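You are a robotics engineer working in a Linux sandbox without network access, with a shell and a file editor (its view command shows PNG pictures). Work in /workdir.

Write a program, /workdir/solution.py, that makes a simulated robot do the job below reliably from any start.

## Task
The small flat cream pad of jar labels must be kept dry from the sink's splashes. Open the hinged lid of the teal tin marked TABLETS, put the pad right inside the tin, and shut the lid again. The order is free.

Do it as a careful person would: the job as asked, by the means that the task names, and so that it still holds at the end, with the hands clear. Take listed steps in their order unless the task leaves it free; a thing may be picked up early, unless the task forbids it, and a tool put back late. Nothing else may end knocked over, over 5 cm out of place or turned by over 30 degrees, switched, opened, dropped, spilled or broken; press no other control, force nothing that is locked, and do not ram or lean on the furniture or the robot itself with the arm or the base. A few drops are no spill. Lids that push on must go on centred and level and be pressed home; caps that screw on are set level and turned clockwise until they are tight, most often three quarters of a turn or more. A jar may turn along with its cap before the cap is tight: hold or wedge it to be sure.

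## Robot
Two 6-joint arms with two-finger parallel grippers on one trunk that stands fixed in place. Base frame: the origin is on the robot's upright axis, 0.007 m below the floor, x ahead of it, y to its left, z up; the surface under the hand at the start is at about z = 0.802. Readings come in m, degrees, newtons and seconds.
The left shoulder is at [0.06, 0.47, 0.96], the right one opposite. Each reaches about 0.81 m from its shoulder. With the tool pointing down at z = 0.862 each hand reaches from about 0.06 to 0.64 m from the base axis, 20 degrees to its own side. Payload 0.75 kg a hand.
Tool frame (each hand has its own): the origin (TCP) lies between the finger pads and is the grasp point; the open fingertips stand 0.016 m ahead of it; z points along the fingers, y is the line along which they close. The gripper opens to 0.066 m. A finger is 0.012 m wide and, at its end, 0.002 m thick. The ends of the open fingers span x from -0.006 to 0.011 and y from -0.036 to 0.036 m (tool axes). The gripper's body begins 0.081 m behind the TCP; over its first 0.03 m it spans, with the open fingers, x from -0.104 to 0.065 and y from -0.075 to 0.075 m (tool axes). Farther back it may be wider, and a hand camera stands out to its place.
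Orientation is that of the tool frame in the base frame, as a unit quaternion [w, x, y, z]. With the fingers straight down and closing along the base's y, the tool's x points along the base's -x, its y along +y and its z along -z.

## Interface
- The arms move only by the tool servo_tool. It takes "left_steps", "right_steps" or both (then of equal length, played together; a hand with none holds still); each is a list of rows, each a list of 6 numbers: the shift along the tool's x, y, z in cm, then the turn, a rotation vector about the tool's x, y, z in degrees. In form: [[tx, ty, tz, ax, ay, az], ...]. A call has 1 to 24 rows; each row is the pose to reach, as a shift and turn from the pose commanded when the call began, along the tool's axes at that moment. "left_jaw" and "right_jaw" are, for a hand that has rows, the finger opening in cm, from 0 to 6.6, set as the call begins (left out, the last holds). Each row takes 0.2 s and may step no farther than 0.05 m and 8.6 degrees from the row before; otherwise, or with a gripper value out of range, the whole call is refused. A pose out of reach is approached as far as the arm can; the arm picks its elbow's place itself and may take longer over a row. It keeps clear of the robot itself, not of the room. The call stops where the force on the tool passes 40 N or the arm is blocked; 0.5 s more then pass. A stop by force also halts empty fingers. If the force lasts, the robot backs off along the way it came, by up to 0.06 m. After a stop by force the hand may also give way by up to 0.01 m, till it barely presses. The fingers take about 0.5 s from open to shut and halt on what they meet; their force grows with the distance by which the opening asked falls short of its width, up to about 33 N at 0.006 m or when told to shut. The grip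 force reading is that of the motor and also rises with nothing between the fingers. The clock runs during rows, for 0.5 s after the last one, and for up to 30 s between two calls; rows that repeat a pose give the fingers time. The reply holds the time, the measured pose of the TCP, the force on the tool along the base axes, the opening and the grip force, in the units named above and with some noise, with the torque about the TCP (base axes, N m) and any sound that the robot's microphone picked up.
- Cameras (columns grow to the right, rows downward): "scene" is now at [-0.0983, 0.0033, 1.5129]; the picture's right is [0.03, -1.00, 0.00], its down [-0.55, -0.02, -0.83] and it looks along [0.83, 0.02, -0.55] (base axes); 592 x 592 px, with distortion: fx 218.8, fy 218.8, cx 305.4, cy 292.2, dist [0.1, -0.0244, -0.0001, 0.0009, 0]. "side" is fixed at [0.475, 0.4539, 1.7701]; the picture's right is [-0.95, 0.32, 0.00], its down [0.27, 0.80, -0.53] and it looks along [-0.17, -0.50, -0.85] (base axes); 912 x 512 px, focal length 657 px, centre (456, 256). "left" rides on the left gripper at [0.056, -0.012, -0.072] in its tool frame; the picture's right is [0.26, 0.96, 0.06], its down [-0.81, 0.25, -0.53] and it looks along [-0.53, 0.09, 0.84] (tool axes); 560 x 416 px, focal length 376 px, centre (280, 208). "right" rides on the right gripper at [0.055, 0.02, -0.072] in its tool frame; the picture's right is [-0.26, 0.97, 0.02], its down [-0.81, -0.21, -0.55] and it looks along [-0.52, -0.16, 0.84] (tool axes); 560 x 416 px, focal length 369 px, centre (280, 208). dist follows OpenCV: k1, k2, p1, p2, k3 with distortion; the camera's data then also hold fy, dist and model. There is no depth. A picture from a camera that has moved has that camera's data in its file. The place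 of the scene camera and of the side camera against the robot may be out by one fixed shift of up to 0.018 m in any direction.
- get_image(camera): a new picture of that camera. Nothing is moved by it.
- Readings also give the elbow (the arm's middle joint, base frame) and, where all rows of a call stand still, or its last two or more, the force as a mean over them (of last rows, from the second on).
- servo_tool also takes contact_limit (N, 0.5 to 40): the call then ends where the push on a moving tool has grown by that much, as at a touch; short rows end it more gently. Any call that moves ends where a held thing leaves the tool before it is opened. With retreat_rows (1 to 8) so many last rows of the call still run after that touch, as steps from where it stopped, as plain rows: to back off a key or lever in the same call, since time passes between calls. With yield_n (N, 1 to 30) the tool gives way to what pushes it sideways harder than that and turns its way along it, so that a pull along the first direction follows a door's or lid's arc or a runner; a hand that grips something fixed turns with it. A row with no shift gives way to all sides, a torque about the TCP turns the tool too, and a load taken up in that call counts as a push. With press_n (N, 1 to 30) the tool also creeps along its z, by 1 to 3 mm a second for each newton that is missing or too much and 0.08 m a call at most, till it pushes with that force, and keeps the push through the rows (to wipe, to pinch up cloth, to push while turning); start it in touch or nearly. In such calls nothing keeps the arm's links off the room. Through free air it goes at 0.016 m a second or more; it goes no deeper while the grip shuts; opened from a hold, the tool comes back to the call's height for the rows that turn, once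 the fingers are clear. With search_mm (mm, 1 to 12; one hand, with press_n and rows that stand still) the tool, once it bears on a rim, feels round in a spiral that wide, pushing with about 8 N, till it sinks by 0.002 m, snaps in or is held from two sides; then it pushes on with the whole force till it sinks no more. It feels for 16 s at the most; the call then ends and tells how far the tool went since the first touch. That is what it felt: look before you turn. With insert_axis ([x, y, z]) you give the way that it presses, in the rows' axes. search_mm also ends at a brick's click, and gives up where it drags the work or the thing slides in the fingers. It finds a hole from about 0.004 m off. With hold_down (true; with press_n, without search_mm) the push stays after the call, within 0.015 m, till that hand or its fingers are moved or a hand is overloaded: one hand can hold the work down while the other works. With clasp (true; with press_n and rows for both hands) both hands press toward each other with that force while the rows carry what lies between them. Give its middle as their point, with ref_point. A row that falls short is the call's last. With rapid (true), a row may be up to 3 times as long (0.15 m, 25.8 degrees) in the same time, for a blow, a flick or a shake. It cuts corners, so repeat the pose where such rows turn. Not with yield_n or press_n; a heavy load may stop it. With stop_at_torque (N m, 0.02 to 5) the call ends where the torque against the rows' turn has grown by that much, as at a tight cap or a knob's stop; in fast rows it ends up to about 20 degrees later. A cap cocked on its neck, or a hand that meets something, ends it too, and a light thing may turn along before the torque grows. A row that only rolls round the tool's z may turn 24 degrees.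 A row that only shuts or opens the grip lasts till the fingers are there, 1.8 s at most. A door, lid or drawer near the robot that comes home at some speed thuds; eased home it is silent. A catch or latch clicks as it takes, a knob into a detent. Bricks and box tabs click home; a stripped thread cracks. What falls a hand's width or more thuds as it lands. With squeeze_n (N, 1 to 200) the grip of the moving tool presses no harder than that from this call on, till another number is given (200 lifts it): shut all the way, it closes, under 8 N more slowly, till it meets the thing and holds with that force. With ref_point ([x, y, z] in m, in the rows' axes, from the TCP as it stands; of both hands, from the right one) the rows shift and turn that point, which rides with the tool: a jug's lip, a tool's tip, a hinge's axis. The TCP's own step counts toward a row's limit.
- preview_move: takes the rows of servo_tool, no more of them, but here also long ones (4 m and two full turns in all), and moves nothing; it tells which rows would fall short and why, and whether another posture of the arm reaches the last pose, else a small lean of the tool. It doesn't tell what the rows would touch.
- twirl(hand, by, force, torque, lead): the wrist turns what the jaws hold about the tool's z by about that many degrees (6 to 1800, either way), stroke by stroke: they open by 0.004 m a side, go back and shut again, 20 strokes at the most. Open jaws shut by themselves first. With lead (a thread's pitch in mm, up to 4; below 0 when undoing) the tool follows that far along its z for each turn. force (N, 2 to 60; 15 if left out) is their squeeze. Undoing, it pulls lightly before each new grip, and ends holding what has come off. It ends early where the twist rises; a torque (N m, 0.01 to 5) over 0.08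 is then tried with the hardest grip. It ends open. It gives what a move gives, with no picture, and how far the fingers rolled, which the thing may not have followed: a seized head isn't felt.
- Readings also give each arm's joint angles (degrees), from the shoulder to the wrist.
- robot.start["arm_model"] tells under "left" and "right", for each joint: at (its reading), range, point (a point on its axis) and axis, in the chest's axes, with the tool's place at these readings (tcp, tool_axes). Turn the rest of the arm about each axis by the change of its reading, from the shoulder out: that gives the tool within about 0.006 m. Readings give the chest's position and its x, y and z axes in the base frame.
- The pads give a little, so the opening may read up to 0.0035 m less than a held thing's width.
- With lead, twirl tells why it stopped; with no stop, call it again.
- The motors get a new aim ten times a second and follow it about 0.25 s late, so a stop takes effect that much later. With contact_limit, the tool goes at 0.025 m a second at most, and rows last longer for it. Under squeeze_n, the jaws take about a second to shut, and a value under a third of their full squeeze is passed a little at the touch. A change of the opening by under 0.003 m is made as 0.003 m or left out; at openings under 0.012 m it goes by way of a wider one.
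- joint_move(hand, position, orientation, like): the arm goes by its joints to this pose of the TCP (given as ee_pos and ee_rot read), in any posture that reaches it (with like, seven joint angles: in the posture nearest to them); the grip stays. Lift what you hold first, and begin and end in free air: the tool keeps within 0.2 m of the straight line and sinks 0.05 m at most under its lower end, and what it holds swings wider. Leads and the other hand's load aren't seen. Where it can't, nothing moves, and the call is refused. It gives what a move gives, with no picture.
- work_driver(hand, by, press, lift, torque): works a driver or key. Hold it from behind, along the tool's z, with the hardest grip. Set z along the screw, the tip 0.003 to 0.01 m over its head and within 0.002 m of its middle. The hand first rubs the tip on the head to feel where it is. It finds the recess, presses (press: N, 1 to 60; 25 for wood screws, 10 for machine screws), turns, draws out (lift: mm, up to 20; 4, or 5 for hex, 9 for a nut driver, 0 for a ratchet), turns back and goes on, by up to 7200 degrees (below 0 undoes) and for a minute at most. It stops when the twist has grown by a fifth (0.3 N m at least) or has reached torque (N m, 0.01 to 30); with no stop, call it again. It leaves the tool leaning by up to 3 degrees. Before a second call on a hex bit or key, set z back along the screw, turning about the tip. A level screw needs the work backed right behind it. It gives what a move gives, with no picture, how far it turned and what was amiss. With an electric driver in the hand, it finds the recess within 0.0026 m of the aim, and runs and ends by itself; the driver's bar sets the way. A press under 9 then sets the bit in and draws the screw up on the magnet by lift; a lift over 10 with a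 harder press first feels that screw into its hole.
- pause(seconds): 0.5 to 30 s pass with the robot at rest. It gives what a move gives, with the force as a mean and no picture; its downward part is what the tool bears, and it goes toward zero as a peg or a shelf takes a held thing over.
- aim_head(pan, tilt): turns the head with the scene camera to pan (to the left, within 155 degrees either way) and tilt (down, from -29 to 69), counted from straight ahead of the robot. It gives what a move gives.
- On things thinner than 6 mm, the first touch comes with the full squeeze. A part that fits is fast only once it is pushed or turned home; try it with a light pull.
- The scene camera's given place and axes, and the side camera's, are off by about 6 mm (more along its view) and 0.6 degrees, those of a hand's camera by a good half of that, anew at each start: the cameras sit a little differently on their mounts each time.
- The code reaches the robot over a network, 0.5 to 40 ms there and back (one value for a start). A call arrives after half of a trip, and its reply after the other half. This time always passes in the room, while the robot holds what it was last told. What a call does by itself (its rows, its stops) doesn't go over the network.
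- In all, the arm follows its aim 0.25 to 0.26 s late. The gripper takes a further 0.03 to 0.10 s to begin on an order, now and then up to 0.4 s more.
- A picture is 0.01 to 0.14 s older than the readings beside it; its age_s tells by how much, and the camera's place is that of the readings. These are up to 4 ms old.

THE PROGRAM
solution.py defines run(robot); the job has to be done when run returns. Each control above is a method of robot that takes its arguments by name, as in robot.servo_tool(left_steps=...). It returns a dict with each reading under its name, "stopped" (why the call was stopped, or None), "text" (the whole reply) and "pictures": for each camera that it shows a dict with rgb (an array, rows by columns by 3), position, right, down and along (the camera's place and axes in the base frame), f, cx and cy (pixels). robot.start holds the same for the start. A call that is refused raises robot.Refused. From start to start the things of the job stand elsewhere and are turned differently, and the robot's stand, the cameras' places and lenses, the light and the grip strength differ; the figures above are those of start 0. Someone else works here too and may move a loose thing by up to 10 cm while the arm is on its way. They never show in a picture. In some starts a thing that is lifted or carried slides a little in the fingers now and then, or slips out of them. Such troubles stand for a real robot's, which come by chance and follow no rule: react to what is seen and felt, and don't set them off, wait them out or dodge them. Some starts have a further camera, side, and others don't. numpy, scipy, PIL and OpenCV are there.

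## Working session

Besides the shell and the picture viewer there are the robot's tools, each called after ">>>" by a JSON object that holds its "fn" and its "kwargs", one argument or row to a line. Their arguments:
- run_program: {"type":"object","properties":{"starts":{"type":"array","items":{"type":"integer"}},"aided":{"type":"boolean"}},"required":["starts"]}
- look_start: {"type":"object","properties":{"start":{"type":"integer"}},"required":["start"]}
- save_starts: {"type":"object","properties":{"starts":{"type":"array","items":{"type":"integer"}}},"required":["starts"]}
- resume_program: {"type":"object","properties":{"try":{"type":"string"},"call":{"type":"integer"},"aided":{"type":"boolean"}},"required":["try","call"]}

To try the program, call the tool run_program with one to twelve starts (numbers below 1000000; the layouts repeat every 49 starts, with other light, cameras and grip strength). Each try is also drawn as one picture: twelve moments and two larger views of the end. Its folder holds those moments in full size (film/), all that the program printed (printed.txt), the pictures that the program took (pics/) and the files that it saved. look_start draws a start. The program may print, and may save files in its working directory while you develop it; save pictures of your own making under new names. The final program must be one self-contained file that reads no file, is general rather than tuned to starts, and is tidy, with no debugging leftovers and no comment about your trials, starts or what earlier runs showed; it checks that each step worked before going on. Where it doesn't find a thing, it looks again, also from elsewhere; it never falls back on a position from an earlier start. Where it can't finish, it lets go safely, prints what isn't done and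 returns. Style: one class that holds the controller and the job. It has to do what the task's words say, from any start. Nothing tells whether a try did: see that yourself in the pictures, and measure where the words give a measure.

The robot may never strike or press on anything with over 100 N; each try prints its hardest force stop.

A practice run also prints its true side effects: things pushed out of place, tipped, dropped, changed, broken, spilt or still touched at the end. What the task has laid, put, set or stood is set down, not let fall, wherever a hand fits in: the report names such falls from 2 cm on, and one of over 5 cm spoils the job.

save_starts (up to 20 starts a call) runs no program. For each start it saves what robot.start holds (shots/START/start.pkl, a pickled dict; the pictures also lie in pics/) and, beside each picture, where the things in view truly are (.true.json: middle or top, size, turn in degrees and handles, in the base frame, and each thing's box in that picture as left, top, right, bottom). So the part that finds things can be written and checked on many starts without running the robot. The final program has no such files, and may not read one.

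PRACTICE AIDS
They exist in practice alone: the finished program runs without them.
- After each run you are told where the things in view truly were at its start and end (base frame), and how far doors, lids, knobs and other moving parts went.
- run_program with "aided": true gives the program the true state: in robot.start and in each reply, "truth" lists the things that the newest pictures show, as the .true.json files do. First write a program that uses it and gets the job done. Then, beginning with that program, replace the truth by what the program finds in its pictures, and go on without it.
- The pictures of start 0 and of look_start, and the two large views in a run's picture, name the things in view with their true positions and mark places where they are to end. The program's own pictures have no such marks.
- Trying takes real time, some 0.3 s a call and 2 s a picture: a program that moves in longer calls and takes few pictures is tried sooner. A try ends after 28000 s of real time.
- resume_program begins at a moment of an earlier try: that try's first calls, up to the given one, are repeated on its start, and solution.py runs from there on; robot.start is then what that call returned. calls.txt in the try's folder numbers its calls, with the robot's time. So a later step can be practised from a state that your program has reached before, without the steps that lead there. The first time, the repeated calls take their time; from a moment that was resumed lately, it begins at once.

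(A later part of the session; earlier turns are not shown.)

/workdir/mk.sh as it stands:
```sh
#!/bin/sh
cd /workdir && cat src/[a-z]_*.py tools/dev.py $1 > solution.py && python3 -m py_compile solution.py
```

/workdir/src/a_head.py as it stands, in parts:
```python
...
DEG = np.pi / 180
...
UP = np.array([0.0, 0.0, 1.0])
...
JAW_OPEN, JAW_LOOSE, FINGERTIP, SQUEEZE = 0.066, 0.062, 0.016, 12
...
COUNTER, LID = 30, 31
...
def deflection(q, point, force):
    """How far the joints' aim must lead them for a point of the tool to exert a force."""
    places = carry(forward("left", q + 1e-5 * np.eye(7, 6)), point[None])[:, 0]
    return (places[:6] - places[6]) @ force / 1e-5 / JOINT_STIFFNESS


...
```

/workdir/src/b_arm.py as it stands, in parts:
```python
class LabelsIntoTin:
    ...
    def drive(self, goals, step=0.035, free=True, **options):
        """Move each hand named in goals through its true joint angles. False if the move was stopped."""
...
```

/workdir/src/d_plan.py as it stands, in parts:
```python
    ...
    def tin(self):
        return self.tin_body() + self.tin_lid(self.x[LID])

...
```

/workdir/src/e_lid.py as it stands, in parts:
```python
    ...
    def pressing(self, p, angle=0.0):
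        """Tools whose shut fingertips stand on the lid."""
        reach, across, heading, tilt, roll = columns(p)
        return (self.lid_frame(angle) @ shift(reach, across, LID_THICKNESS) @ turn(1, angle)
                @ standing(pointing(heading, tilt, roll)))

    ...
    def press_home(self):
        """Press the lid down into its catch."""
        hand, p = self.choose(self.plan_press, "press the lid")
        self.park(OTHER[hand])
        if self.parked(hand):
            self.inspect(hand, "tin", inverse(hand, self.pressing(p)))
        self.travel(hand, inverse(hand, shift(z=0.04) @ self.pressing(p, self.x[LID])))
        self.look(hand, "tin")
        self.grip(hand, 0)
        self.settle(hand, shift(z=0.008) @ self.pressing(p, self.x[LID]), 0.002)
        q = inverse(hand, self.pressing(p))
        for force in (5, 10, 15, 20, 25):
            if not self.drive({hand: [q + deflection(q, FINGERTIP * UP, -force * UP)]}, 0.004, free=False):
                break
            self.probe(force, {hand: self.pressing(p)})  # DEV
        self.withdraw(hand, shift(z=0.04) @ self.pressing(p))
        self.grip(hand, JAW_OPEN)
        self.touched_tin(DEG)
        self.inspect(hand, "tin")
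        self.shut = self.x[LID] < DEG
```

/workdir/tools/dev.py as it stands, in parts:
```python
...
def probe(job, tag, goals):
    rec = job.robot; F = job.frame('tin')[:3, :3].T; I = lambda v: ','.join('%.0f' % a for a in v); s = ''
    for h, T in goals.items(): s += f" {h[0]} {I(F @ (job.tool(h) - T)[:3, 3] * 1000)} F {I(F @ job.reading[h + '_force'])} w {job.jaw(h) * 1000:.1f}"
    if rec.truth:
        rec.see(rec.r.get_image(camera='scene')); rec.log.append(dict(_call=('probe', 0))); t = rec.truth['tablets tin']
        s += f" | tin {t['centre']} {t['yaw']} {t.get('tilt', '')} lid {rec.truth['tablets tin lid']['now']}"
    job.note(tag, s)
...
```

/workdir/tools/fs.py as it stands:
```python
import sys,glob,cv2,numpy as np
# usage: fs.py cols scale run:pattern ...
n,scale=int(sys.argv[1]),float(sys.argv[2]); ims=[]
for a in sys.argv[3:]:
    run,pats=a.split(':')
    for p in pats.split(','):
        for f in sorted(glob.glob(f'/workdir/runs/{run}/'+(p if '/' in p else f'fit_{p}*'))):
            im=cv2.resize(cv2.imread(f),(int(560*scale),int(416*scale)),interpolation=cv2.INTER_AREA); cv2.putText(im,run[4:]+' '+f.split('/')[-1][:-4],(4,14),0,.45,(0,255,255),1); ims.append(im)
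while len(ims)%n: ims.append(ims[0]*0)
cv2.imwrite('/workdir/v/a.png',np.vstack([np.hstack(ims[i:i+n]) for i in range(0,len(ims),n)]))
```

>>> {"fn": "run_program", "kwargs": {
  "starts": [23,2],
  "aided": true
}}

```text
start 23: the program ran to its end; ended at 162 s after 85 calls; force stops 0; side effects: none; picture: runs/028_start23/film.png
truly, at the start (base frame, m): tablets tin lid middle [0.389, -0.004, 0.971], turned to 10.5 degrees (shut 0.0, open 100.0); pad of jar labels middle [0.385, 0.211, 0.91], turned -15.0 degrees; tablets tin middle [0.389, -0.003, 0.932], turned -177.0 degrees; dishwasher tablet middle [0.342, 0.02, 0.918], turned -86.0 degrees; dishwasher tablet middle [0.342, -0.029, 0.918], turned -88.0 degrees; left fryer dial middle [0.585, 0.219, 1.154], turned to 0.0 degrees (shut 0.0, open 240.0); right fryer dial middle [0.586, 0.044, 1.154], turned to 0.0 degrees (shut 0.0, open 240.0); left fryer drawer middle [0.628, 0.219, 0.984], slid to 0.0 (shut 0.0, open 0.2); right fryer drawer middle [0.628, 0.044, 0.984], slid to 0.0 (shut 0.0, open 0.2)
truly, at the end (base frame, m): tablets tin lid middle [0.389, -0.002, 0.96], turned to -0.0 degrees (shut 0.0, open 100.0); pad of jar labels middle [0.381, -0.005, 0.929], turned -88.0 degrees; tablets tin middle [0.389, -0.003, 0.932], turned -177.0 degrees; left fryer dial middle [0.585, 0.219, 1.154], turned to 0.0 degrees (shut 0.0, open 240.0)
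truly, parts that move: tablets tin lid turns from 0 (shut) to 100 (open) degrees: 10.5 at the start, -0 to 97.5 on the way, -0 at the end; left fryer dial turns from 0 (shut) to 240 (open) degrees: 0 at the start, 0 to 0 on the way, 0 at the end; right fryer dial turns from 0 (shut) to 240 (open) degrees: 0 at the start, 0 to 0 on the way, 0 at the end; left fryer drawer slides from 0 (shut) to 200 (open) mm: 0 at the start, 0 to 0 on the way, 0 at the end; right fryer drawer slides from 0 (shut) to 200 (open) mm: 0 at the start, 0 to 0 on the way, 0 at the end; dishwasher door turns from 0 (shut) to 88 (open) degrees: -0 at the start, -0 to -0 on the way, -0 at the end

start 2: the program ran to its end; ended at 211 s after 125 calls; force stops 0; side effects: none; picture: runs/028_start2/film.png
truly, at the start (base frame, m): tablets tin lid middle [0.373, 0.051, 0.966], turned to -0.0 degrees (shut 0.0, open 100.0); pad of jar labels middle [0.382, 0.239, 0.915], turned -98.0 degrees; tablets tin middle [0.373, 0.052, 0.937], turned 19.0 degrees; left fryer dial middle [0.543, 0.268, 1.16], turned to 0.0 degrees (shut 0.0, open 240.0); right fryer dial middle [0.557, 0.094, 1.16], turned to 0.0 degrees (shut 0.0, open 240.0); left fryer drawer middle [0.585, 0.272, 0.989], slid to 0.0 (shut 0.0, open 0.2); right fryer drawer middle [0.599, 0.097, 0.989], slid to 0.0 (shut 0.0, open 0.2); washing-up bowl middle [0.541, -0.667, 0.876], turned -86.0 degrees; air fryer middle [0.685, 0.192, 1.065], turned -86.0 degrees
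truly, at the end (base frame, m): tablets tin lid middle [0.372, 0.051, 0.966], turned to -0.0 degrees (shut 0.0, open 100.0); pad of jar labels middle [0.357, 0.045, 0.934], turned 11.0 degrees; tablets tin middle [0.372, 0.052, 0.937], turned 20.0 degrees; left fryer dial middle [0.543, 0.268, 1.16], turned to 0.0 degrees (shut 0.0, open 240.0); left fryer drawer middle [0.585, 0.272, 0.989], slid to 0.0 (shut 0.0, open 0.2)
truly, parts that move: tablets tin lid turns from 0 (shut) to 100 (open) degrees: -0 at the start, -0 to 99 on the way, -0 at the end; left fryer dial turns from 0 (shut) to 240 (open) degrees: 0 at the start, 0 to 0 on the way, 0 at the end; right fryer dial turns from 0 (shut) to 240 (open) degrees: 0 at the start, 0 to 0 on the way, 0 at the end; left fryer drawer slides from 0 (shut) to 200 (open) mm: 0 at the start, 0 to 0 on the way, 0 at the end; right fryer drawer slides from 0 (shut) to 200 (open) mm: 0 at the start, 0 to 0 on the way, 0 at the end; dishwasher door turns from 0 (shut) to 88 (open) degrees: -0 at the start, -0 to -0 on the way, -0 at the end
```

```bash
cd /workdir && tail -n +16 runs/028_start23/fits.txt | cut -c1-130 | grep -v "left \[[01]\.[089]"; grep -v "t \[[01]\.[089]" runs/028_start2/fits.txt | tail -n +6| cut -c1-150;  python3 tools/fs.py 2 1 028_start23:$(grep "pad/" runs/028_start23/fits.txt | tail -1 | awk '{printf "%03d",$1}') 028_start2:$(grep "pad/" runs/028_start2/fits.txt | tail -1 | awk '{printf "%03d",$1}')
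```

```text
22 tin/left [0.22, 0.18, 0.48] at 0.388 -0.116 272 z0 0.906 lid 8.5 rel [-292.    7.   -0.]
33 down  l 1,-1,0 F -0,-1,8 w 66.0 | tin [0.389, -0.003, 0.932] -177.0 0 lid 97.5
35 grip  l -0,-1,-0 F -0,0,7 w 54.1 | tin [0.389, -0.003, 0.932] -177.0 0 lid 97.5
41 tin/left [0.69, 0.72, 0.67] at 0.382 -0.003 92 z0 0.906 lid 98.1 rel [1. 1. 1.]
46 lay  l 1,-0,2 F -2,-1,9 w 54.4 | tin [0.389, -0.003, 0.932] -177.0 0 lid 97.5
51 swing the lid left [0, 0] (array([ 0.6902,  0.1017,  0.0613,  0.0076, -2.3183,  1.0073,  2.3545,  0.1524,  0.    , -0.0688]),)
60 swung  l -1,-0,-0 F -2,-2,7 w 66.0 | tin [0.389, -0.003, 0.932] -177.0 0 lid 2.5
63 press the lid left [-1, -2] (array([ 0.098 , -0.0002, -2.5958,  0.5613, -1.9091]),)
71 5  l -1,0,3 F 0,0,15 w 0.0 | tin [0.389, -0.003, 0.932] -177.0 0 lid 1.7
72 heard: click
73 10  l -0,0,-0 F -2,-2,15 w 0.0 | tin [0.389, -0.003, 0.932] -177.0 0 lid -0.0
75 15  l -0,0,-0 F 1,3,16 w 0.0 | tin [0.389, -0.003, 0.932] -177.0 0 lid -0.0
77 20  l -0,0,-1 F 0,-1,21 w 0.0 | tin [0.389, -0.003, 0.932] -177.0 0 lid -0.0
79 25  l -0,0,-1 F -0,2,26 w 0.0 | tin [0.389, -0.003, 0.932] -177.0 0 lid -0.0
86 calls 256 s cpu 33
13 tin/right [0.73, 0.73, 0.73] at 0.372 0.046 -70 z0 0.911 lid -0.2 rel [  2.   1. -13.]
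13 tin/right [0.56, 0.55, 0.75] at 0.372 0.046 290 z0 0.911 lid -0.3 rel [0. 0. 0.]
15 tin/right [0.72, 0.72, 0.72] at 0.371 0.045 -70 z0 0.910 lid -0.1 rel [-4. -2.  3.]
29 set  r 5,1,-1 F -0,4,-9 w 66.0 l 1,2,-1 F -2,1,8 w 15.4 | tin [0.374, 0.048, 0.937] 19.0 0 lid 0.0
31 (0.5, 0, 0.004)  r 4,1,-0 F 18,-16,-0 w 66.0 l 2,2,-1 F -4,-1,14 w 15.0 | tin [0.375, 0.049, 0.937] 20.0 0 lid 0.0
33 (1, 0, 0.004)  r 4,2,0 F 24,-14,-1 w 66.0 l 2,2,-1 F -8,1,23 w 15.6 | tin [0.375, 0.049, 0.937] 20.0 0 lid -0.0
35 (1, 10, 0.004)  r 2,1,0 F 23,-17,-2 w 66.0 l 2,2,-1 F -8,1,22 w 15.7 | tin [0.375, 0.05, 0.938] 20.0 1 lid 0.4
37 (1, 20, 0.004)  r 2,1,-1 F 21,-16,-4 w 66.0 l 2,2,-1 F -8,2,22 w 15.9 | tin [0.375, 0.05, 0.938] 20.0 1 lid 1.4
39 (1, 20, 0.014)  r 3,1,1 F 13,5,-15 w 66.0 l 2,2,-1 F -11,1,22 w 15.9 | tin [0.374, 0.051, 0.937] 20.0 0 lid 2.4
40 STOP stopped in row 6 (left hand): the held thing left the tool; the comman [-0.7, 0.0, 1.2] [-0.7, 0.4, 0.4]
49 swing the lid right [-1, 0] (array([-0.746 ,  0.104 , -0.0554,  0.0137,  2.8441,  1.285 ,  1.0152,  0.0045, -0.0046, -0.0041]),)
53 tin/right [0.69, 0.7, 0.7] at 0.370 0.047 -70 z0 0.910 lid 15.0 rel [-1. -1.  1.]
57 swung  r 0,0,-0 F 11,-12,-2 w 66.0 | tin [0.374, 0.051, 0.937] 19.0 0 lid 98.9
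60 tin/right [0.79, 0.78, 0.78] at 0.370 0.048 -70 z0 0.910 lid 97.4 rel [1. 1. 2.]
60 tin/right [0.32, 0.47, 0.26] at 0.348 0.161 107 z0 0.910 lid 65.2 rel [-377.  211.   -0.]
60 put the pad into the tin left [-11, -79] (array([ 0.2196, -0.8212,  0.0127,  0.0017, -0.0148, -1.7002,  0.069 , -0.2439, -0.5524]),)
76 down  l -0,1,1 F -1,4,11 w 65.9 | tin [0.374, 0.051, 0.937] 19.0 0 lid 99.0
78 grip  l -0,1,0 F -3,-1,10 w 54.3 | tin [0.374, 0.051, 0.937] 19.0 0 lid 99.0
88 lay  l 2,1,12 F 9,-4,14 w 54.1 | tin [0.374, 0.051, 0.937] 19.0 0 lid 99.0
93 swing the lid left [0, 0] (array([ 0.1687,  0.1019, -0.033 ,  0.0129, -0.246 ,  0.9128, -0.359 , -0.0091, -0.0007,  0.0169]),)
96 tin/left [0.65, 0.64, 0.64] at 0.369 0.048 -70 z0 0.911 lid 98.3 rel [-0.  0. -1.]
96 tin/left [0.27, 0.42, 0.43] at 0.368 0.049 290 z0 0.911 lid 42.3 rel [1. 1. 0.]
98 tin/left [0.52, 0.52, 0.52] at 0.369 0.048 -70 z0 0.911 lid 98.3 rel [-0. -1. -0.]
102 swung  l 0,-1,3 F 2,1,7 w 66.0 | tin [0.374, 0.049, 0.937] 20.0 0 lid 5.5
105 press the lid left [-1, -2] (array([ 0.098 ,  0.    ,  0.3184,  0.6694, -1.7434]),)
110 heard: click
111 5  l -0,-1,-1 F 1,1,12 w 0.0 | tin [0.374, 0.049, 0.937] 20.0 0 lid -0.0
113 10  l -0,-1,-2 F 1,0,12 w 0.0 | tin [0.374, 0.049, 0.937] 20.0 0 lid -0.0
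115 15  l -0,-1,-2 F 4,1,18 w 0.0 | tin [0.374, 0.049, 0.937] 20.0 0 lid -0.0
117 20  l -0,-1,-2 F 6,1,23 w 0.0 | tin [0.374, 0.049, 0.937] 20.0 0 lid -0.0
119 25  l -0,-1,-2 F -2,0,24 w 0.0 | tin [0.374, 0.049, 0.937] 20.0 0 lid -0.0
126 calls 336 s cpu 43
```

View /workdir/v/a.png

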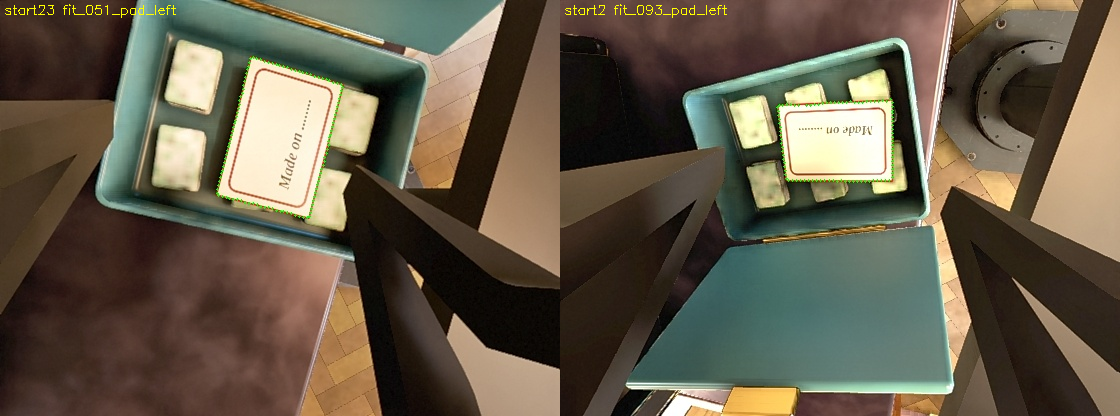

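```bash
cd /workdir && python3 - <<'E'
import pickle
L=pickle.load(open('runs/028_start2/log.pkl','rb')); print({k:v for k,v in L[110].items() if not k.startswith(('left','right','_','text','truth','chest'))})
s=open('/workdir/src/e_lid.py').read()
s=s.replace('''        for force in (5, 10, 15, 20, 25):
            if not self.drive({hand: [q + deflection(q, FINGERTIP * UP, -force * UP)]}, 0.004, free=False):
                break
            self.probe(force, {hand: self.pressing(p)})  # DEV
''','''        for force in range(5, 31, 5):
            done = self.drive({hand: [q + deflection(q, FINGERTIP * UP, -force * UP)]}, 0.004, free=False)
            clicked = "click" in self.reading["text"]
            self.probe(force, {hand: self.pressing(p)})  # DEV
            if clicked or not done:
                break
''').replace("self.shut = self.x[LID] < DEG","self.shut = self.x[LID] < (1.5 if clicked else 0.8) * DEG")
open('/workdir/src/e_lid.py','w').write(s)
E
./mk.sh; cat > tools/ev.sh <<'E'
#!/bin/sh
# short events of runs with a prefix
for d in /workdir/runs/$1*; do echo "== ${d##*/}"; grep -E "TROUBLE|STOP|relay|release|put the|lay |calls|heard" $d/fits.txt | sed -e 's/(array.*//' -e 's/stopped in row//' -e 's/; the comm.*//' -e 's/| tin.*//' | cut -c1-110 | tr '\n' ';'; echo; done
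E
chmod +x tools/ev.sh
```

```text
{'stopped': None, 'time_s': 195.9, 'head pan, tilt': [5.1, 44.9], 'heard': 'click', 'pictures': {}}
```

>>> {"fn": "run_program", "kwargs": {
  "starts": [37,10,22,4,14,47,45,5,1,9],
  "aided": true
}}

```text
start 37: the program ran to its end; ended at 242 s after 131 calls; force stops 0; side effects: none; picture: runs/029_start37/film.png
truly, at the start (base frame, m): tablets tin lid middle [0.393, -0.035, 0.97], turned to -0.0 degrees (shut 0.0, open 100.0); pad of jar labels middle [0.374, 0.172, 0.92], turned 18.0 degrees; tablets tin middle [0.394, -0.035, 0.942], turned -88.0 degrees; left fryer dial middle [0.573, 0.226, 1.164], turned to 0.0 degrees (shut 0.0, open 240.0); left fryer drawer middle [0.615, 0.227, 0.994], slid to 0.0 (shut 0.0, open 0.2); washing-up bowl middle [0.515, -0.716, 0.881], turned -87.0 degrees
truly, at the end (base frame, m): tablets tin lid middle [0.391, -0.035, 0.97], turned to -0.0 degrees (shut 0.0, open 100.0); pad of jar labels middle [0.394, -0.038, 0.939], turned 2.0 degrees; tablets tin middle [0.392, -0.035, 0.942], turned -88.0 degrees; left fryer dial middle [0.573, 0.226, 1.164], turned to 0.0 degrees (shut 0.0, open 240.0)
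truly, parts that move: tablets tin lid turns from 0 (shut) to 100 (open) degrees: -0 at the start, -0 to 98.3 on the way, -0 at the end; left fryer dial turns from 0 (shut) to 240 (open) degrees: 0 at the start, 0 to 0 on the way, 0 at the end; left fryer drawer slides from 0 (shut) to 200 (open) mm: 0 at the start, 0 to 0 on the way, 0 at the end; right fryer dial turns from 0 (shut) to 240 (open) degrees: 0 at the start, 0 to 0 on the way, 0 at the end; right fryer drawer slides from 0 (shut) to 200 (open) mm: 0 at the start, 0 to 0 on the way, 0 at the end; dishwasher door turns from 0 (shut) to 88 (open) degrees: -0 at the start, -0 to -0 on the way, -0 at the end
Trouble: the pad isn't where it was seen.

start 10: the program ran to its end; ended at 607 s after 395 calls; force stops 0; side effects: none; picture: runs/029_start10/film.png
truly, at the start (base frame, m): tablets tin lid middle [0.49, -0.015, 0.959], turned to -0.0 degrees (shut 0.0, open 100.0); pad of jar labels middle [0.391, 0.134, 0.908], turned 28.0 degrees; tablets tin middle [0.49, -0.016, 0.93], turned -176.0 degrees; left fryer dial middle [0.597, 0.242, 1.153], turned to 0.0 degrees (shut 0.0, open 240.0); right fryer dial middle [0.596, 0.067, 1.153], turned to 0.0 degrees (shut 0.0, open 240.0)
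truly, at the end (base frame, m): tablets tin lid middle [0.495, -0.003, 0.959], turned to -0.0 degrees (shut 0.0, open 100.0); pad of jar labels middle [0.391, 0.134, 0.908], turned 28.0 degrees; tablets tin middle [0.495, -0.004, 0.93], turned -180.0 degrees; left fryer dial middle [0.597, 0.242, 1.153], turned to 0.0 degrees (shut 0.0, open 240.0)
truly, parts that move: tablets tin lid turns from 0 (shut) to 100 (open) degrees: -0 at the start, -0 to 0.1 on the way, -0 at the end; left fryer dial turns from 0 (shut) to 240 (open) degrees: 0 at the start, 0 to 0 on the way, 0 at the end; right fryer dial turns from 0 (shut) to 240 (open) degrees: 0 at the start, 0 to 0 on the way, 0 at the end; right fryer drawer slides from 0 (shut) to 200 (open) mm: 0 at the start, 0 to 0 on the way, 0 at the end; left fryer drawer slides from 0 (shut) to 200 (open) mm: 0 at the start, 0 to 0 on the way, 0 at the end; hot tap turns from 0 (shut) to 80 (open) degrees: 0 at the start, 0 to 0 on the way, 0 at the end
Trouble: the catch holds.
Trouble: the catch holds.
Trouble: the catch holds.
Not done: the pad isn't in the tin.

start 22: the program ran to its end; ended at 346 s after 213 calls; force stops 3, the hardest at 40 N; side effects: none; picture: runs/029_start22/film.png
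truly, at the start (base frame, m): tablets tin lid middle [0.43, 0.065, 0.97], turned to -0.0 degrees (shut 0.0, open 100.0); pad of jar labels middle [0.422, 0.223, 0.919], turned -79.0 degrees; tablets tin middle [0.43, 0.066, 0.941], turned 8.0 degrees; right fryer dial middle [0.569, 0.168, 1.163], turned to 0.0 degrees (shut 0.0, open 240.0); left fryer dial middle [0.553, 0.342, 1.163], turned to 0.0 degrees (shut 0.0, open 240.0); right fryer drawer middle [0.611, 0.172, 0.993], slid to 0.0 (shut 0.0, open 0.2); left fryer drawer middle [0.595, 0.346, 0.993], slid to 0.0 (shut 0.0, open 0.2); washing-up bowl middle [0.575, -0.585, 0.88], turned -85.0 degrees; air fryer middle [0.696, 0.267, 1.068], turned -85.0 degrees
truly, at the end (base frame, m): tablets tin lid middle [0.429, 0.121, 1.024], turned to 96.5 degrees (shut 0.0, open 100.0); pad of jar labels middle [0.364, 0.173, 0.919], turned -18.0 degrees; tablets tin middle [0.44, 0.056, 0.941], turned 10.0 degrees; left fryer dial middle [0.553, 0.342, 1.163], turned to 0.0 degrees (shut 0.0, open 240.0); left fryer drawer middle [0.595, 0.346, 0.993], slid to 0.0 (shut 0.0, open 0.2); right fryer dial middle [0.569, 0.168, 1.163], turned to 0.0 degrees (shut 0.0, open 240.0)
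truly, parts that move: tablets tin lid turns from 0 (shut) to 100 (open) degrees: -0 at the start, -0 to 96.5 on the way, 96.5 at the end; right fryer dial turns from 0 (shut) to 240 (open) degrees: 0 at the start, 0 to 0 on the way, 0 at the end; left fryer dial turns from 0 (shut) to 240 (open) degrees: 0 at the start, 0 to 0 on the way, 0 at the end; right fryer drawer slides from 0 (shut) to 200 (open) mm: 0 at the start, 0 to 0 on the way, 0 at the end; left fryer drawer slides from 0 (shut) to 200 (open) mm: 0 at the start, 0 to 0 on the way, 0 at the end; tap spout turns from -40 (shut) to 40 (open) degrees: 35 at the start, 35 to 35 on the way, 35 at the end; dishwasher door turns from 0 (shut) to 88 (open) degrees: -0 at the start, -0 to -0 on the way, -0 at the end
Trouble: the pad isn't between the fingers.
Trouble: the pad isn't where it was seen.
Trouble: the pad isn't between the fingers.
Not done: the pad isn't in the tin.

start 4: the program ran to its end; ended at 259 s after 152 calls; force stops 1, the hardest at 40 N; side effects: none; picture: runs/029_start4/film.png
truly, at the start (base frame, m): tablets tin lid middle [0.51, -0.037, 0.962], turned to -0.0 degrees (shut 0.0, open 100.0); pad of jar labels middle [0.471, 0.234, 0.911], turned 108.0 degrees; tablets tin middle [0.511, -0.038, 0.933], turned -103.0 degrees; right fryer dial middle [0.624, 0.049, 1.156], turned to 0.0 degrees (shut 0.0, open 240.0); left fryer dial middle [0.626, 0.224, 1.156], turned to 0.0 degrees (shut 0.0, open 240.0)
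truly, at the end (base frame, m): tablets tin lid middle [0.5, -0.04, 0.962], turned to -0.0 degrees (shut 0.0, open 100.0); pad of jar labels middle [0.504, -0.038, 0.93], turned 159.0 degrees; tablets tin middle [0.501, -0.04, 0.933], turned -104.0 degrees; left fryer dial middle [0.626, 0.224, 1.156], turned to 0.0 degrees (shut 0.0, open 240.0)
truly, parts that move: tablets tin lid turns from 0 (shut) to 100 (open) degrees: -0 at the start, -0 to 96.8 on the way, -0 at the end; right fryer dial turns from 0 (shut) to 240 (open) degrees: 0 at the start, 0 to 0 on the way, 0 at the end; left fryer dial turns from 0 (shut) to 240 (open) degrees: 0 at the start, 0 to 0 on the way, 0 at the end; right fryer drawer slides from 0 (shut) to 200 (open) mm: 0 at the start, 0 to 0 on the way, 0 at the end; left fryer drawer slides from 0 (shut) to 200 (open) mm: 0 at the start, 0 to 0 on the way, 0 at the end; hot tap turns from 0 (shut) to 80 (open) degrees: 0 at the start, 0 to 0 on the way, 0 at the end

start 14: the program ran to its end; ended at 577 s after 389 calls; force stops 0; side effects: tablet tin was pushed out of place; picture: runs/029_start14/film.png
truly, at the start (base frame, m): tablets tin lid middle [0.477, 0.004, 0.96], turned to -0.0 degrees (shut 0.0, open 100.0); pad of jar labels middle [0.562, 0.2, 0.909], turned 171.0 degrees; tablets tin middle [0.476, 0.005, 0.931], turned 24.0 degrees; right fryer dial middle [0.635, 0.086, 1.153], turned to 0.0 degrees (shut 0.0, open 240.0); left fryer dial middle [0.641, 0.261, 1.153], turned to 0.0 degrees (shut 0.0, open 240.0); washing-up bowl middle [0.519, -0.666, 0.87], turned -92.0 degrees
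truly, at the end (base frame, m): tablets tin lid middle [0.513, 0.009, 0.96], turned to -0.0 degrees (shut 0.0, open 100.0); pad of jar labels middle [0.562, 0.2, 0.909], turned 171.0 degrees; tablets tin middle [0.513, 0.01, 0.931], turned 56.0 degrees; left fryer dial middle [0.641, 0.261, 1.153], turned to 0.0 degrees (shut 0.0, open 240.0)
truly, parts that move: tablets tin lid turns from 0 (shut) to 100 (open) degrees: -0 at the start, -0 to 0.5 on the way, -0 at the end; right fryer dial turns from 0 (shut) to 240 (open) degrees: 0 at the start, 0 to 0 on the way, 0 at the end; left fryer dial turns from 0 (shut) to 240 (open) degrees: 0 at the start, 0 to 0 on the way, 0 at the end; right fryer drawer slides from 0 (shut) to 200 (open) mm: 0 at the start, 0 to 0 on the way, -0 at the end; left fryer drawer slides from 0 (shut) to 200 (open) mm: 0 at the start, 0 to 0 on the way, 0 at the end
Trouble: the catch holds.
Trouble: the catch holds.
Trouble: the catch holds.
Not done: the pad isn't in the tin.

start 47: the program ran to its end; ended at 231 s after 126 calls; force stops 3, the hardest at 40 N; side effects: none; picture: runs/029_start47/film.png
truly, at the start (base frame, m): tablets tin lid middle [0.452, -0.089, 0.956], turned to -0.0 degrees (shut 0.0, open 100.0); pad of jar labels middle [0.423, 0.13, 0.906], turned -8.0 degrees; tablets tin middle [0.451, -0.089, 0.928], turned 55.0 degrees; left fryer dial middle [0.6, 0.162, 1.15], turned to 0.0 degrees (shut 0.0, open 240.0); right fryer dial middle [0.599, -0.013, 1.15], turned to 0.0 degrees (shut 0.0, open 240.0); left fryer drawer middle [0.642, 0.162, 0.979], slid to 0.0 (shut 0.0, open 0.2); right fryer drawer middle [0.641, -0.013, 0.979], slid to 0.0 (shut 0.0, open 0.2)
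truly, at the end (base frame, m): tablets tin lid middle [0.422, -0.054, 0.956], turned to -0.0 degrees (shut 0.0, open 100.0); pad of jar labels middle [0.409, -0.052, 0.925], turned -22.0 degrees; tablets tin middle [0.421, -0.053, 0.928], turned 67.0 degrees; left fryer dial middle [0.6, 0.162, 1.15], turned to 0.0 degrees (shut 0.0, open 240.0)
truly, parts that move: tablets tin lid turns from 0 (shut) to 100 (open) degrees: -0 at the start, -0 to 100 on the way, -0 at the end; left fryer dial turns from 0 (shut) to 240 (open) degrees: 0 at the start, 0 to 0 on the way, 0 at the end; right fryer dial turns from 0 (shut) to 240 (open) degrees: 0 at the start, 0 to 0 on the way, 0 at the end; left fryer drawer slides from 0 (shut) to 200 (open) mm: 0 at the start, 0 to 0 on the way, 0 at the end; right fryer drawer slides from 0 (shut) to 200 (open) mm: 0 at the start, 0 to 0 on the way, 0 at the end; dishwasher door turns from 0 (shut) to 88 (open) degrees: -0 at the start, -0 to -0 on the way, -0 at the end
Trouble: the pad isn't where it was seen.

start 45: the program ran to its end; ended at 215 s after 111 calls; force stops 0; side effects: none; picture: runs/029_start45/film.png
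truly, at the start (base frame, m): tablets tin lid middle [0.477, -0.002, 0.978], turned to 6.1 degrees (shut 0.0, open 100.0); pad of jar labels middle [0.54, 0.207, 0.921], turned 47.0 degrees; tablets tin middle [0.477, -0.002, 0.943], turned -62.0 degrees; dishwasher tablet middle [0.435, 0.028, 0.929], turned 33.0 degrees; dishwasher tablet middle [0.476, 0.053, 0.929], turned 28.0 degrees; left fryer dial middle [0.637, 0.219, 1.165], turned to 0.0 degrees (shut 0.0, open 240.0); right fryer dial middle [0.636, 0.044, 1.165], turned to 0.0 degrees (shut 0.0, open 240.0)
truly, at the end (base frame, m): tablets tin lid middle [0.477, -0.002, 0.972], turned to -0.0 degrees (shut 0.0, open 100.0); pad of jar labels middle [0.472, 0.008, 0.94], turned -33.0 degrees; tablets tin middle [0.477, -0.002, 0.943], turned -62.0 degrees
truly, parts that move: tablets tin lid turns from 0 (shut) to 100 (open) degrees: 6.1 at the start, -0 to 100 on the way, -0 at the end; left fryer dial turns from 0 (shut) to 240 (open) degrees: 0 at the start, 0 to 0 on the way, 0 at the end; right fryer dial turns from 0 (shut) to 240 (open) degrees: 0 at the start, 0 to 0 on the way, 0 at the end; right fryer drawer slides from 0 (shut) to 200 (open) mm: 0 at the start, 0 to 0 on the way, 0 at the end; left fryer drawer slides from 0 (shut) to 200 (open) mm: 0 at the start, 0 to 0 on the way, 0 at the end
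Trouble: the tin isn't where it was seen.

start 5: the program ran to its end; ended at 176 s after 83 calls; force stops 0; side effects: none; picture: runs/029_start5/film.png
truly, at the start (base frame, m): tablets tin lid middle [0.488, -0.15, 0.987], turned to 14.1 degrees (shut 0.0, open 100.0); pad of jar labels middle [0.5, 0.191, 0.922], turned -69.0 degrees; tablets tin middle [0.49, -0.15, 0.944], turned 91.0 degrees; dishwasher tablet middle [0.466, -0.101, 0.931], turned -180.0 degrees; dishwasher tablet middle [0.514, -0.149, 0.931], turned -175.0 degrees; dishwasher tablet middle [0.515, -0.103, 0.931], turned -178.0 degrees; dishwasher tablet middle [0.513, -0.196, 0.931], turned -174.0 degrees
truly, at the end (base frame, m): tablets tin lid middle [0.489, -0.149, 0.973], turned to -0.0 degrees (shut 0.0, open 100.0); pad of jar labels middle [0.494, -0.136, 0.941], turned -82.0 degrees; tablets tin middle [0.488, -0.149, 0.944], turned 92.0 degrees; dishwasher tablet middle [0.513, -0.195, 0.931], turned -173.0 degrees
truly, parts that move: tablets tin lid turns from 0 (shut) to 100 (open) degrees: 14.1 at the start, -0 to 97.2 on the way, -0 at the end; right fryer dial turns from 0 (shut) to 240 (open) degrees: 0 at the start, 0 to 0 on the way, 0 at the end; right fryer drawer slides from 0 (shut) to 200 (open) mm: 0 at the start, 0 to 0 on the way, 0 at the end; left fryer dial turns from 0 (shut) to 240 (open) degrees: 0 at the start, 0 to 0 on the way, 0 at the end; left fryer drawer slides from 0 (shut) to 200 (open) mm: 0 at the start, 0 to 0 on the way, 0 at the end

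start 1: the program ran to its end; ended at 224 s after 119 calls; force stops 0; side effects: none; picture: runs/029_start1/film.png
truly, at the start (base frame, m): tablets tin lid middle [0.448, -0.07, 0.958], turned to -0.0 degrees (shut 0.0, open 100.0); pad of jar labels middle [0.53, 0.151, 0.907], turned -88.0 degrees; tablets tin middle [0.448, -0.071, 0.929], turned 123.0 degrees; left fryer dial middle [0.66, 0.159, 1.151], turned to 0.0 degrees (shut 0.0, open 240.0); right fryer dial middle [0.647, -0.016, 1.151], turned to 0.0 degrees (shut 0.0, open 240.0)
truly, at the end (base frame, m): tablets tin lid middle [0.449, -0.07, 0.958], turned to -0.0 degrees (shut 0.0, open 100.0); pad of jar labels middle [0.435, -0.054, 0.926], turned -71.0 degrees; tablets tin middle [0.448, -0.07, 0.929], turned 124.0 degrees
truly, parts that move: tablets tin lid turns from 0 (shut) to 100 (open) degrees: -0 at the start, -0 to 98.1 on the way, -0 at the end; left fryer dial turns from 0 (shut) to 240 (open) degrees: 0 at the start, 0 to 0 on the way, 0 at the end; right fryer dial turns from 0 (shut) to 240 (open) degrees: 0 at the start, 0 to 0 on the way, 0 at the end; right fryer drawer slides from 0 (shut) to 200 (open) mm: 0 at the start, 0 to 0 on the way, 0 at the end; left fryer drawer slides from 0 (shut) to 200 (open) mm: 0 at the start, 0 to 0 on the way, 0 at the end

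start 9: the program ran to its end; ended at 543 s after 364 calls; force stops 3, the hardest at 40 N; side effects: none; picture: runs/029_start9/film.png
truly, at the start (base frame, m): tablets tin lid middle [0.473, -0.034, 0.963], turned to -0.0 degrees (shut 0.0, open 100.0); pad of jar labels middle [0.453, 0.09, 0.913], turned -21.0 degrees; tablets tin middle [0.473, -0.035, 0.935], turned -170.0 degrees; left fryer dial middle [0.578, 0.233, 1.157], turned to 0.0 degrees (shut 0.0, open 240.0); left fryer drawer middle [0.62, 0.236, 0.987], slid to 0.0 (shut 0.0, open 0.2)
truly, at the end (base frame, m): tablets tin lid middle [0.484, -0.033, 0.963], turned to -0.0 degrees (shut 0.0, open 100.0); pad of jar labels middle [0.453, 0.09, 0.913], turned -21.0 degrees; tablets tin middle [0.484, -0.034, 0.935], turned -171.0 degrees; left fryer dial middle [0.578, 0.233, 1.157], turned to 0.0 degrees (shut 0.0, open 240.0)
truly, parts that move: tablets tin lid turns from 0 (shut) to 100 (open) degrees: -0 at the start, -0 to 0.1 on the way, -0 at the end; left fryer dial turns from 0 (shut) to 240 (open) degrees: 0 at the start, 0 to 0 on the way, 0 at the end; left fryer drawer slides from 0 (shut) to 200 (open) mm: 0 at the start, 0 to 0 on the way, 0 at the end; right fryer dial turns from 0 (shut) to 240 (open) degrees: 0 at the start, 0 to 0 on the way, 0 at the end; right fryer drawer slides from 0 (shut) to 200 (open) mm: 0 at the start, 0 to 0 on the way, 0 at the end
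Trouble: the catch holds.
Trouble: the catch holds.
Trouble: the catch holds.
Not done: the pad isn't in the tin.
```

```bash
cd /workdir; cat > tools/cat.sh <<'E'
#!/bin/sh
echo "== $1"; grep -E "release|^[0-9]+ (set|\()|STOP" /workdir/runs/$1/fits.txt | grep -v "held thing" | head -$2 | sed -e 's/ w 6[56].[0-9]//' -e 's/array//g' -e 's/stopped in row//' -e 's/  */ /g' -e 's/0\.\([0-9][0-9][0-9]\)[0-9]/.\1/g'| cut -c1-170
E
chmod +x tools/cat.sh; tools/cat.sh 029_start10 16; tools/cat.sh 029_start14 16;  tools/cat.sh 029_start9 8; tools/cat.sh 029_start37 8; tools/cat.sh 029_start1 8
```

```text
== 029_start10
8 release the catch left [-1, -98] (([ 1. , .000, 1.1877, .209, .283, -.000]), ([-0. , -.540, .815, 1.1746, .013]))
28 set l 4,-0,1 F -0,-2,-10 r 2,-2,1 F -5,3,5 w 14.1 | tin [0.49, -0.014, 0.93] -176.0 0 lid 0.0
30 (0.5, 0, 0.004) l 3,-1,1 F 27,11,2 r 2,-2,-0 F -13,5,13 w 14.8 | tin [0.49, -0.015, 0.93] -176.0 0 lid 0.0
32 (1, 0, 0.004) l 1,-2,1 F 29,8,1 r 1,-2,-1 F -19,4,23 w 16.0 | tin [0.491, -0.015, 0.931] -177.0 0 lid 0.0
34 (1, 10, 0.004) l 1,-1,-0 F 16,3,-10 r 1,-2,-1 F -19,2,20 w 16.0 | tin [0.491, -0.015, 0.93] -177.0 0 lid 0.1
36 (1, 20, 0.004) l 0,0,-2 F 12,0,-11 r 1,-2,-1 F -18,4,20 w 16.0 | tin [0.491, -0.015, 0.93] -177.0 0 lid 0.1
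38 (1, 20, 0.014) l -0,1,-1 F 17,-0,-16 r 1,-2,-1 F -21,4,23 w 16.3 | tin [0.491, -0.015, 0.931] -177.0 1 lid 0.1
47 release the catch left [-1, -131] (([ .490, .711, 1.1751, .211, .302, -0. ]), ([ .000, -.559, .842, 1.1203, .013]))
69 set l 4,0,1 F 0,0,-10 r 1,-3,1 F -2,0,7 w 14.4 | tin [0.493, -0.013, 0.93] -176.0 0 lid 0.0
71 (0.5, 0, 0.004) l 3,0,1 F 26,10,1 r 1,-4,0 F -16,10,13 w 15.2 | tin [0.493, -0.013, 0.93] -176.0 0 lid 0.0
73 (1, 0, 0.004) l 2,-1,1 F 36,12,2 r 1,-4,-0 F -18,0,24 w 16.0 | tin [0.494, -0.013, 0.93] -176.0 0 lid 0.0
75 (1, 10, 0.004) l 1,0,1 F 17,2,-11 r 1,-4,-0 F -18,2,23 w 16.0 | tin [0.494, -0.013, 0.93] -177.0 0 lid 0.1
77 (1, 20, 0.004) l 0,2,-1 F 17,2,-11 r 1,-4,-0 F -15,-2,24 w 16.0 | tin [0.494, -0.013, 0.931] -176.0 0 lid 0.1
79 (1, 20, 0.014) l -0,2,0 F 17,2,-15 r 1,-5,-0 F -17,-1,24 w 16.3 | tin [0.494, -0.013, 0.931] -176.0 1 lid 0.1
88 release the catch left [-2, -131] (([ .921, 0.35 , 1.198 , .203, .341, -.001]), ([ .001, -.493, 0.893 , 1.0188, 0.014 ]))
112 set l 4,-2,0 F 3,2,-10 r 3,-1,1 F -9,14,2 w 14.1 | tin [0.495, -0.009, 0.93] -176.0 0 lid -0.0
== 029_start14
10 release the catch right [-136, -4] (([ .798, -.784, -.983, .596, .326, -.008]), ([-.001, 1.0816, 1.0448, 2.2166, .014]))
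29 set r 4,-0,-0 F 1,-2,-12 l 4,-1,-4 F 7,-1,7 w 24.4 | tin [0.478, 0.001, 0.931] 24.0 0 lid 0.0
31 (0.5, 0, 0.004) r 4,0,1 F 13,-13,1 l 4,-1,-1 F -5,1,16 w 15.6 | tin [0.478, 0.001, 0.932] 24.0 1 lid 0.0
33 (1, 0, 0.004) r 4,1,0 F 21,-18,-1 l 4,-1,-1 F -14,2,22 w 16.0 | tin [0.479, 0.002, 0.932] 25.0 1 lid 0.0
35 (1, 10, 0.004) r 3,1,-2 F 19,-22,-8 l 4,-1,-2 F -15,0,22 w 16.0 | tin [0.479, 0.002, 0.931] 25.0 0 lid 0.1
37 (1, 20, 0.004) r 2,-0,-3 F 19,-25,-10 l 4,-1,-2 F -15,2,23 w 16.0 | tin [0.479, 0.002, 0.931] 25.0 0 lid 0.1
39 (1, 20, 0.014) r 2,-2,0 F 15,-2,-19 l 4,-1,-2 F -15,0,24 w 16.8 | tin [0.478, 0.002, 0.933] 24.0 2 lid 0.0
49 release the catch right [-138, -4] (([ .672, -.036, -1.0819, .450, -.002, -.006]), ([-.001, .646, .786, 1.8282, .014]))
70 set r 5,0,1 F 1,-1,-10 l 3,0,-0 F 3,1,7 w 14.8 | tin [0.486, 0.007, 0.931] 32.0 0 lid 0.0
72 (0.5, 0, 0.004) r 5,1,2 F 10,3,-5 l 3,-0,-1 F -21,2,10 w 15.2 | tin [0.487, 0.007, 0.932] 33.0 1 lid 0.0
74 (1, 0, 0.004) r 5,2,2 F 19,-6,-3 l 4,-0,-2 F -26,0,19 w 16.0 | tin [0.487, 0.007, 0.932] 33.0 1 lid -0.0
76 (1, 10, 0.004) r 4,1,2 F 17,-20,-4 l 4,-1,-2 F -25,1,17 w 16.4 | tin [0.486, 0.007, 0.931] 32.0 0 lid 0.1
78 (1, 20, 0.004) r 3,1,1 F 16,-23,-7 l 4,-1,-2 F -16,-0,21 w 16.4 | tin [0.486, 0.007, 0.931] 33.0 0 lid 0.0
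80 (1, 20, 0.014) r 2,-1,3 F 14,0,-17 l 4,-1,-2 F -20,-0,23 w 16.4 | tin [0.485, 0.006, 0.932] 31.0 1 lid 0.0
89 release the catch right [-135, -4] (([ .682, -.485, -1.1458, .438, .001, -.005]), ([ .000, .774, .883, -1.0721, 0.014 ]))
109 set r 4,-1,1 F 2,-0,-9 l 2,1,1 F -7,-1,5 w 14.4 | tin [0.491, 0.012, 0.931] 34.0 0 lid 0.0
== 029_start9
10 release the catch left [0, -107] (([.877, .643, 1.0669, .253, .158, 0. ]), ([ .000, -.562, .823, 1.1615, .013]))
32 set l 4,-0,2 F 2,0,-10 r 1,-2,0 F -1,-7,9 w 14.2 | tin [0.473, -0.035, 0.935] -170.0 0 lid 0.0
34 (0.5, 0, 0.004) l 2,-1,2 F 31,6,1 r 0,-2,-0 F -11,1,12 w 14.9 | tin [0.474, -0.035, 0.935] -170.0 0 lid 0.1
36 (1, 0, 0.004) l 1,-2,3 F 37,7,-0 r -0,-2,-0 F -16,-1,23 w 15.6 | tin [0.474, -0.036, 0.935] -170.0 0 lid 0.0
38 (1, 10, 0.004) l 1,-1,-1 F 16,3,-12 r 0,-2,-1 F -17,-1,23 w 15.6 | tin [0.474, -0.036, 0.935] -170.0 0 lid 0.1
40 (1, 20, 0.004) l 1,1,-3 F 14,1,-14 r 0,-2,-1 F -18,-0,23 w 15.8 | tin [0.474, -0.036, 0.935] -170.0 0 lid 0.1
42 (1, 20, 0.014) l 1,1,-2 F 11,-2,-18 r 0,-2,-0 F -18,0,23 w 16.1 | tin [0.474, -0.036, 0.935] -170.0 1 lid 0.1
51 release the catch left [0, -32] (([.413, .366, 1.0842, .213, .250, 0. ]), ([-.000, -.583, .825, 1.1541, .013]))
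== 029_start37
9 release the catch left [-4, -12] (([ 1. , -.928, -.779, .274, -.060, -0. ]), ([-.000, -1.5758, 1.0293, .658, .018]))
31 set l 4,0,1 F 2,1,-12 r 2,-1,-1 F -5,-2,7 w 18.7 | tin [0.394, -0.035, 0.942] -88.0 0 lid 0.0
33 (0.5, 0, 0.004) l 1,-1,0 F 15,-12,-1 r 2,-1,-2 F -6,0,12 w 18.7 | tin [0.394, -0.035, 0.942] -88.0 0 lid 0.0
35 (1, 0, 0.004) l 0,-1,0 F 24,-18,-0 r 2,-1,-2 F -16,-2,23 w 19.1 | tin [0.394, -0.035, 0.942] -88.0 0 lid -0.0
37 (1, 10, 0.004) l 1,-0,0 F 21,-18,-2 r 2,-1,-2 F -16,-2,23 w 19.1 | tin [0.394, -0.036, 0.942] -88.0 0 lid 0.9
39 (1, 20, 0.004) l 1,0,1 F 20,-20,-5 r 2,-1,-1 F -13,0,22 w 19.1 | tin [0.394, -0.036, 0.942] -88.0 0 lid 2.3
41 (1, 20, 0.014) l 1,-0,1 F 10,4,-18 r 2,-1,-1 F -13,-0,22 w 19.4 | tin [0.393, -0.035, 0.942] -88.0 0 lid 2.5
43 (0, 20, 0.02) l 1,-0,24 F -1,2,-9 r 2,-3,5 F -3,-1,-4 w 18.4 | tin [0.392, -0.035, 0.942] -88.0 0 lid 13.3
== 029_start1
9 release the catch left [-3, -198] (([-.943, .893, 1.25 , 0.196 , .247, .000]), ([ .000, -.941, 0.987 , -2.1631, .014]))
31 set l 5,0,-1 F 1,2,-10 r 2,-1,1 F -1,-1,8 w 15.3 | tin [0.448, -0.07, 0.929] 123.0 0 lid 0.0
33 (0.5, 0, 0.004) l 3,1,-1 F 9,-13,-10 r 2,-1,0 F -11,-3,13 w 15.9 | tin [0.448, -0.07, 0.929] 124.0 0 lid 0.0
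35 (1, 0, 0.004) l 2,1,-1 F 19,-13,-10 r 3,-1,0 F -9,6,24 w 16.3 | tin [0.448, -0.07, 0.929] 124.0 0 lid 0.0
37 (1, 10, 0.004) l 2,2,-2 F 11,21,-2 r 3,-1,0 F -8,5,25 w 16.5 | tin [0.448, -0.07, 0.929] 124.0 0 lid 0.2
39 (1, 20, 0.004) l 2,1,-3 F 8,26,-5 r 3,-2,0 F -8,5,25 w 16.6 | tin [0.448, -0.07, 0.929] 124.0 0 lid 1.2
41 (1, 20, 0.014) l 2,1,3 F 18,-11,-11 r 3,-1,1 F -6,8,27 w 17.3 | tin [0.448, -0.07, 0.93] 124.0 1 lid 2.6
```

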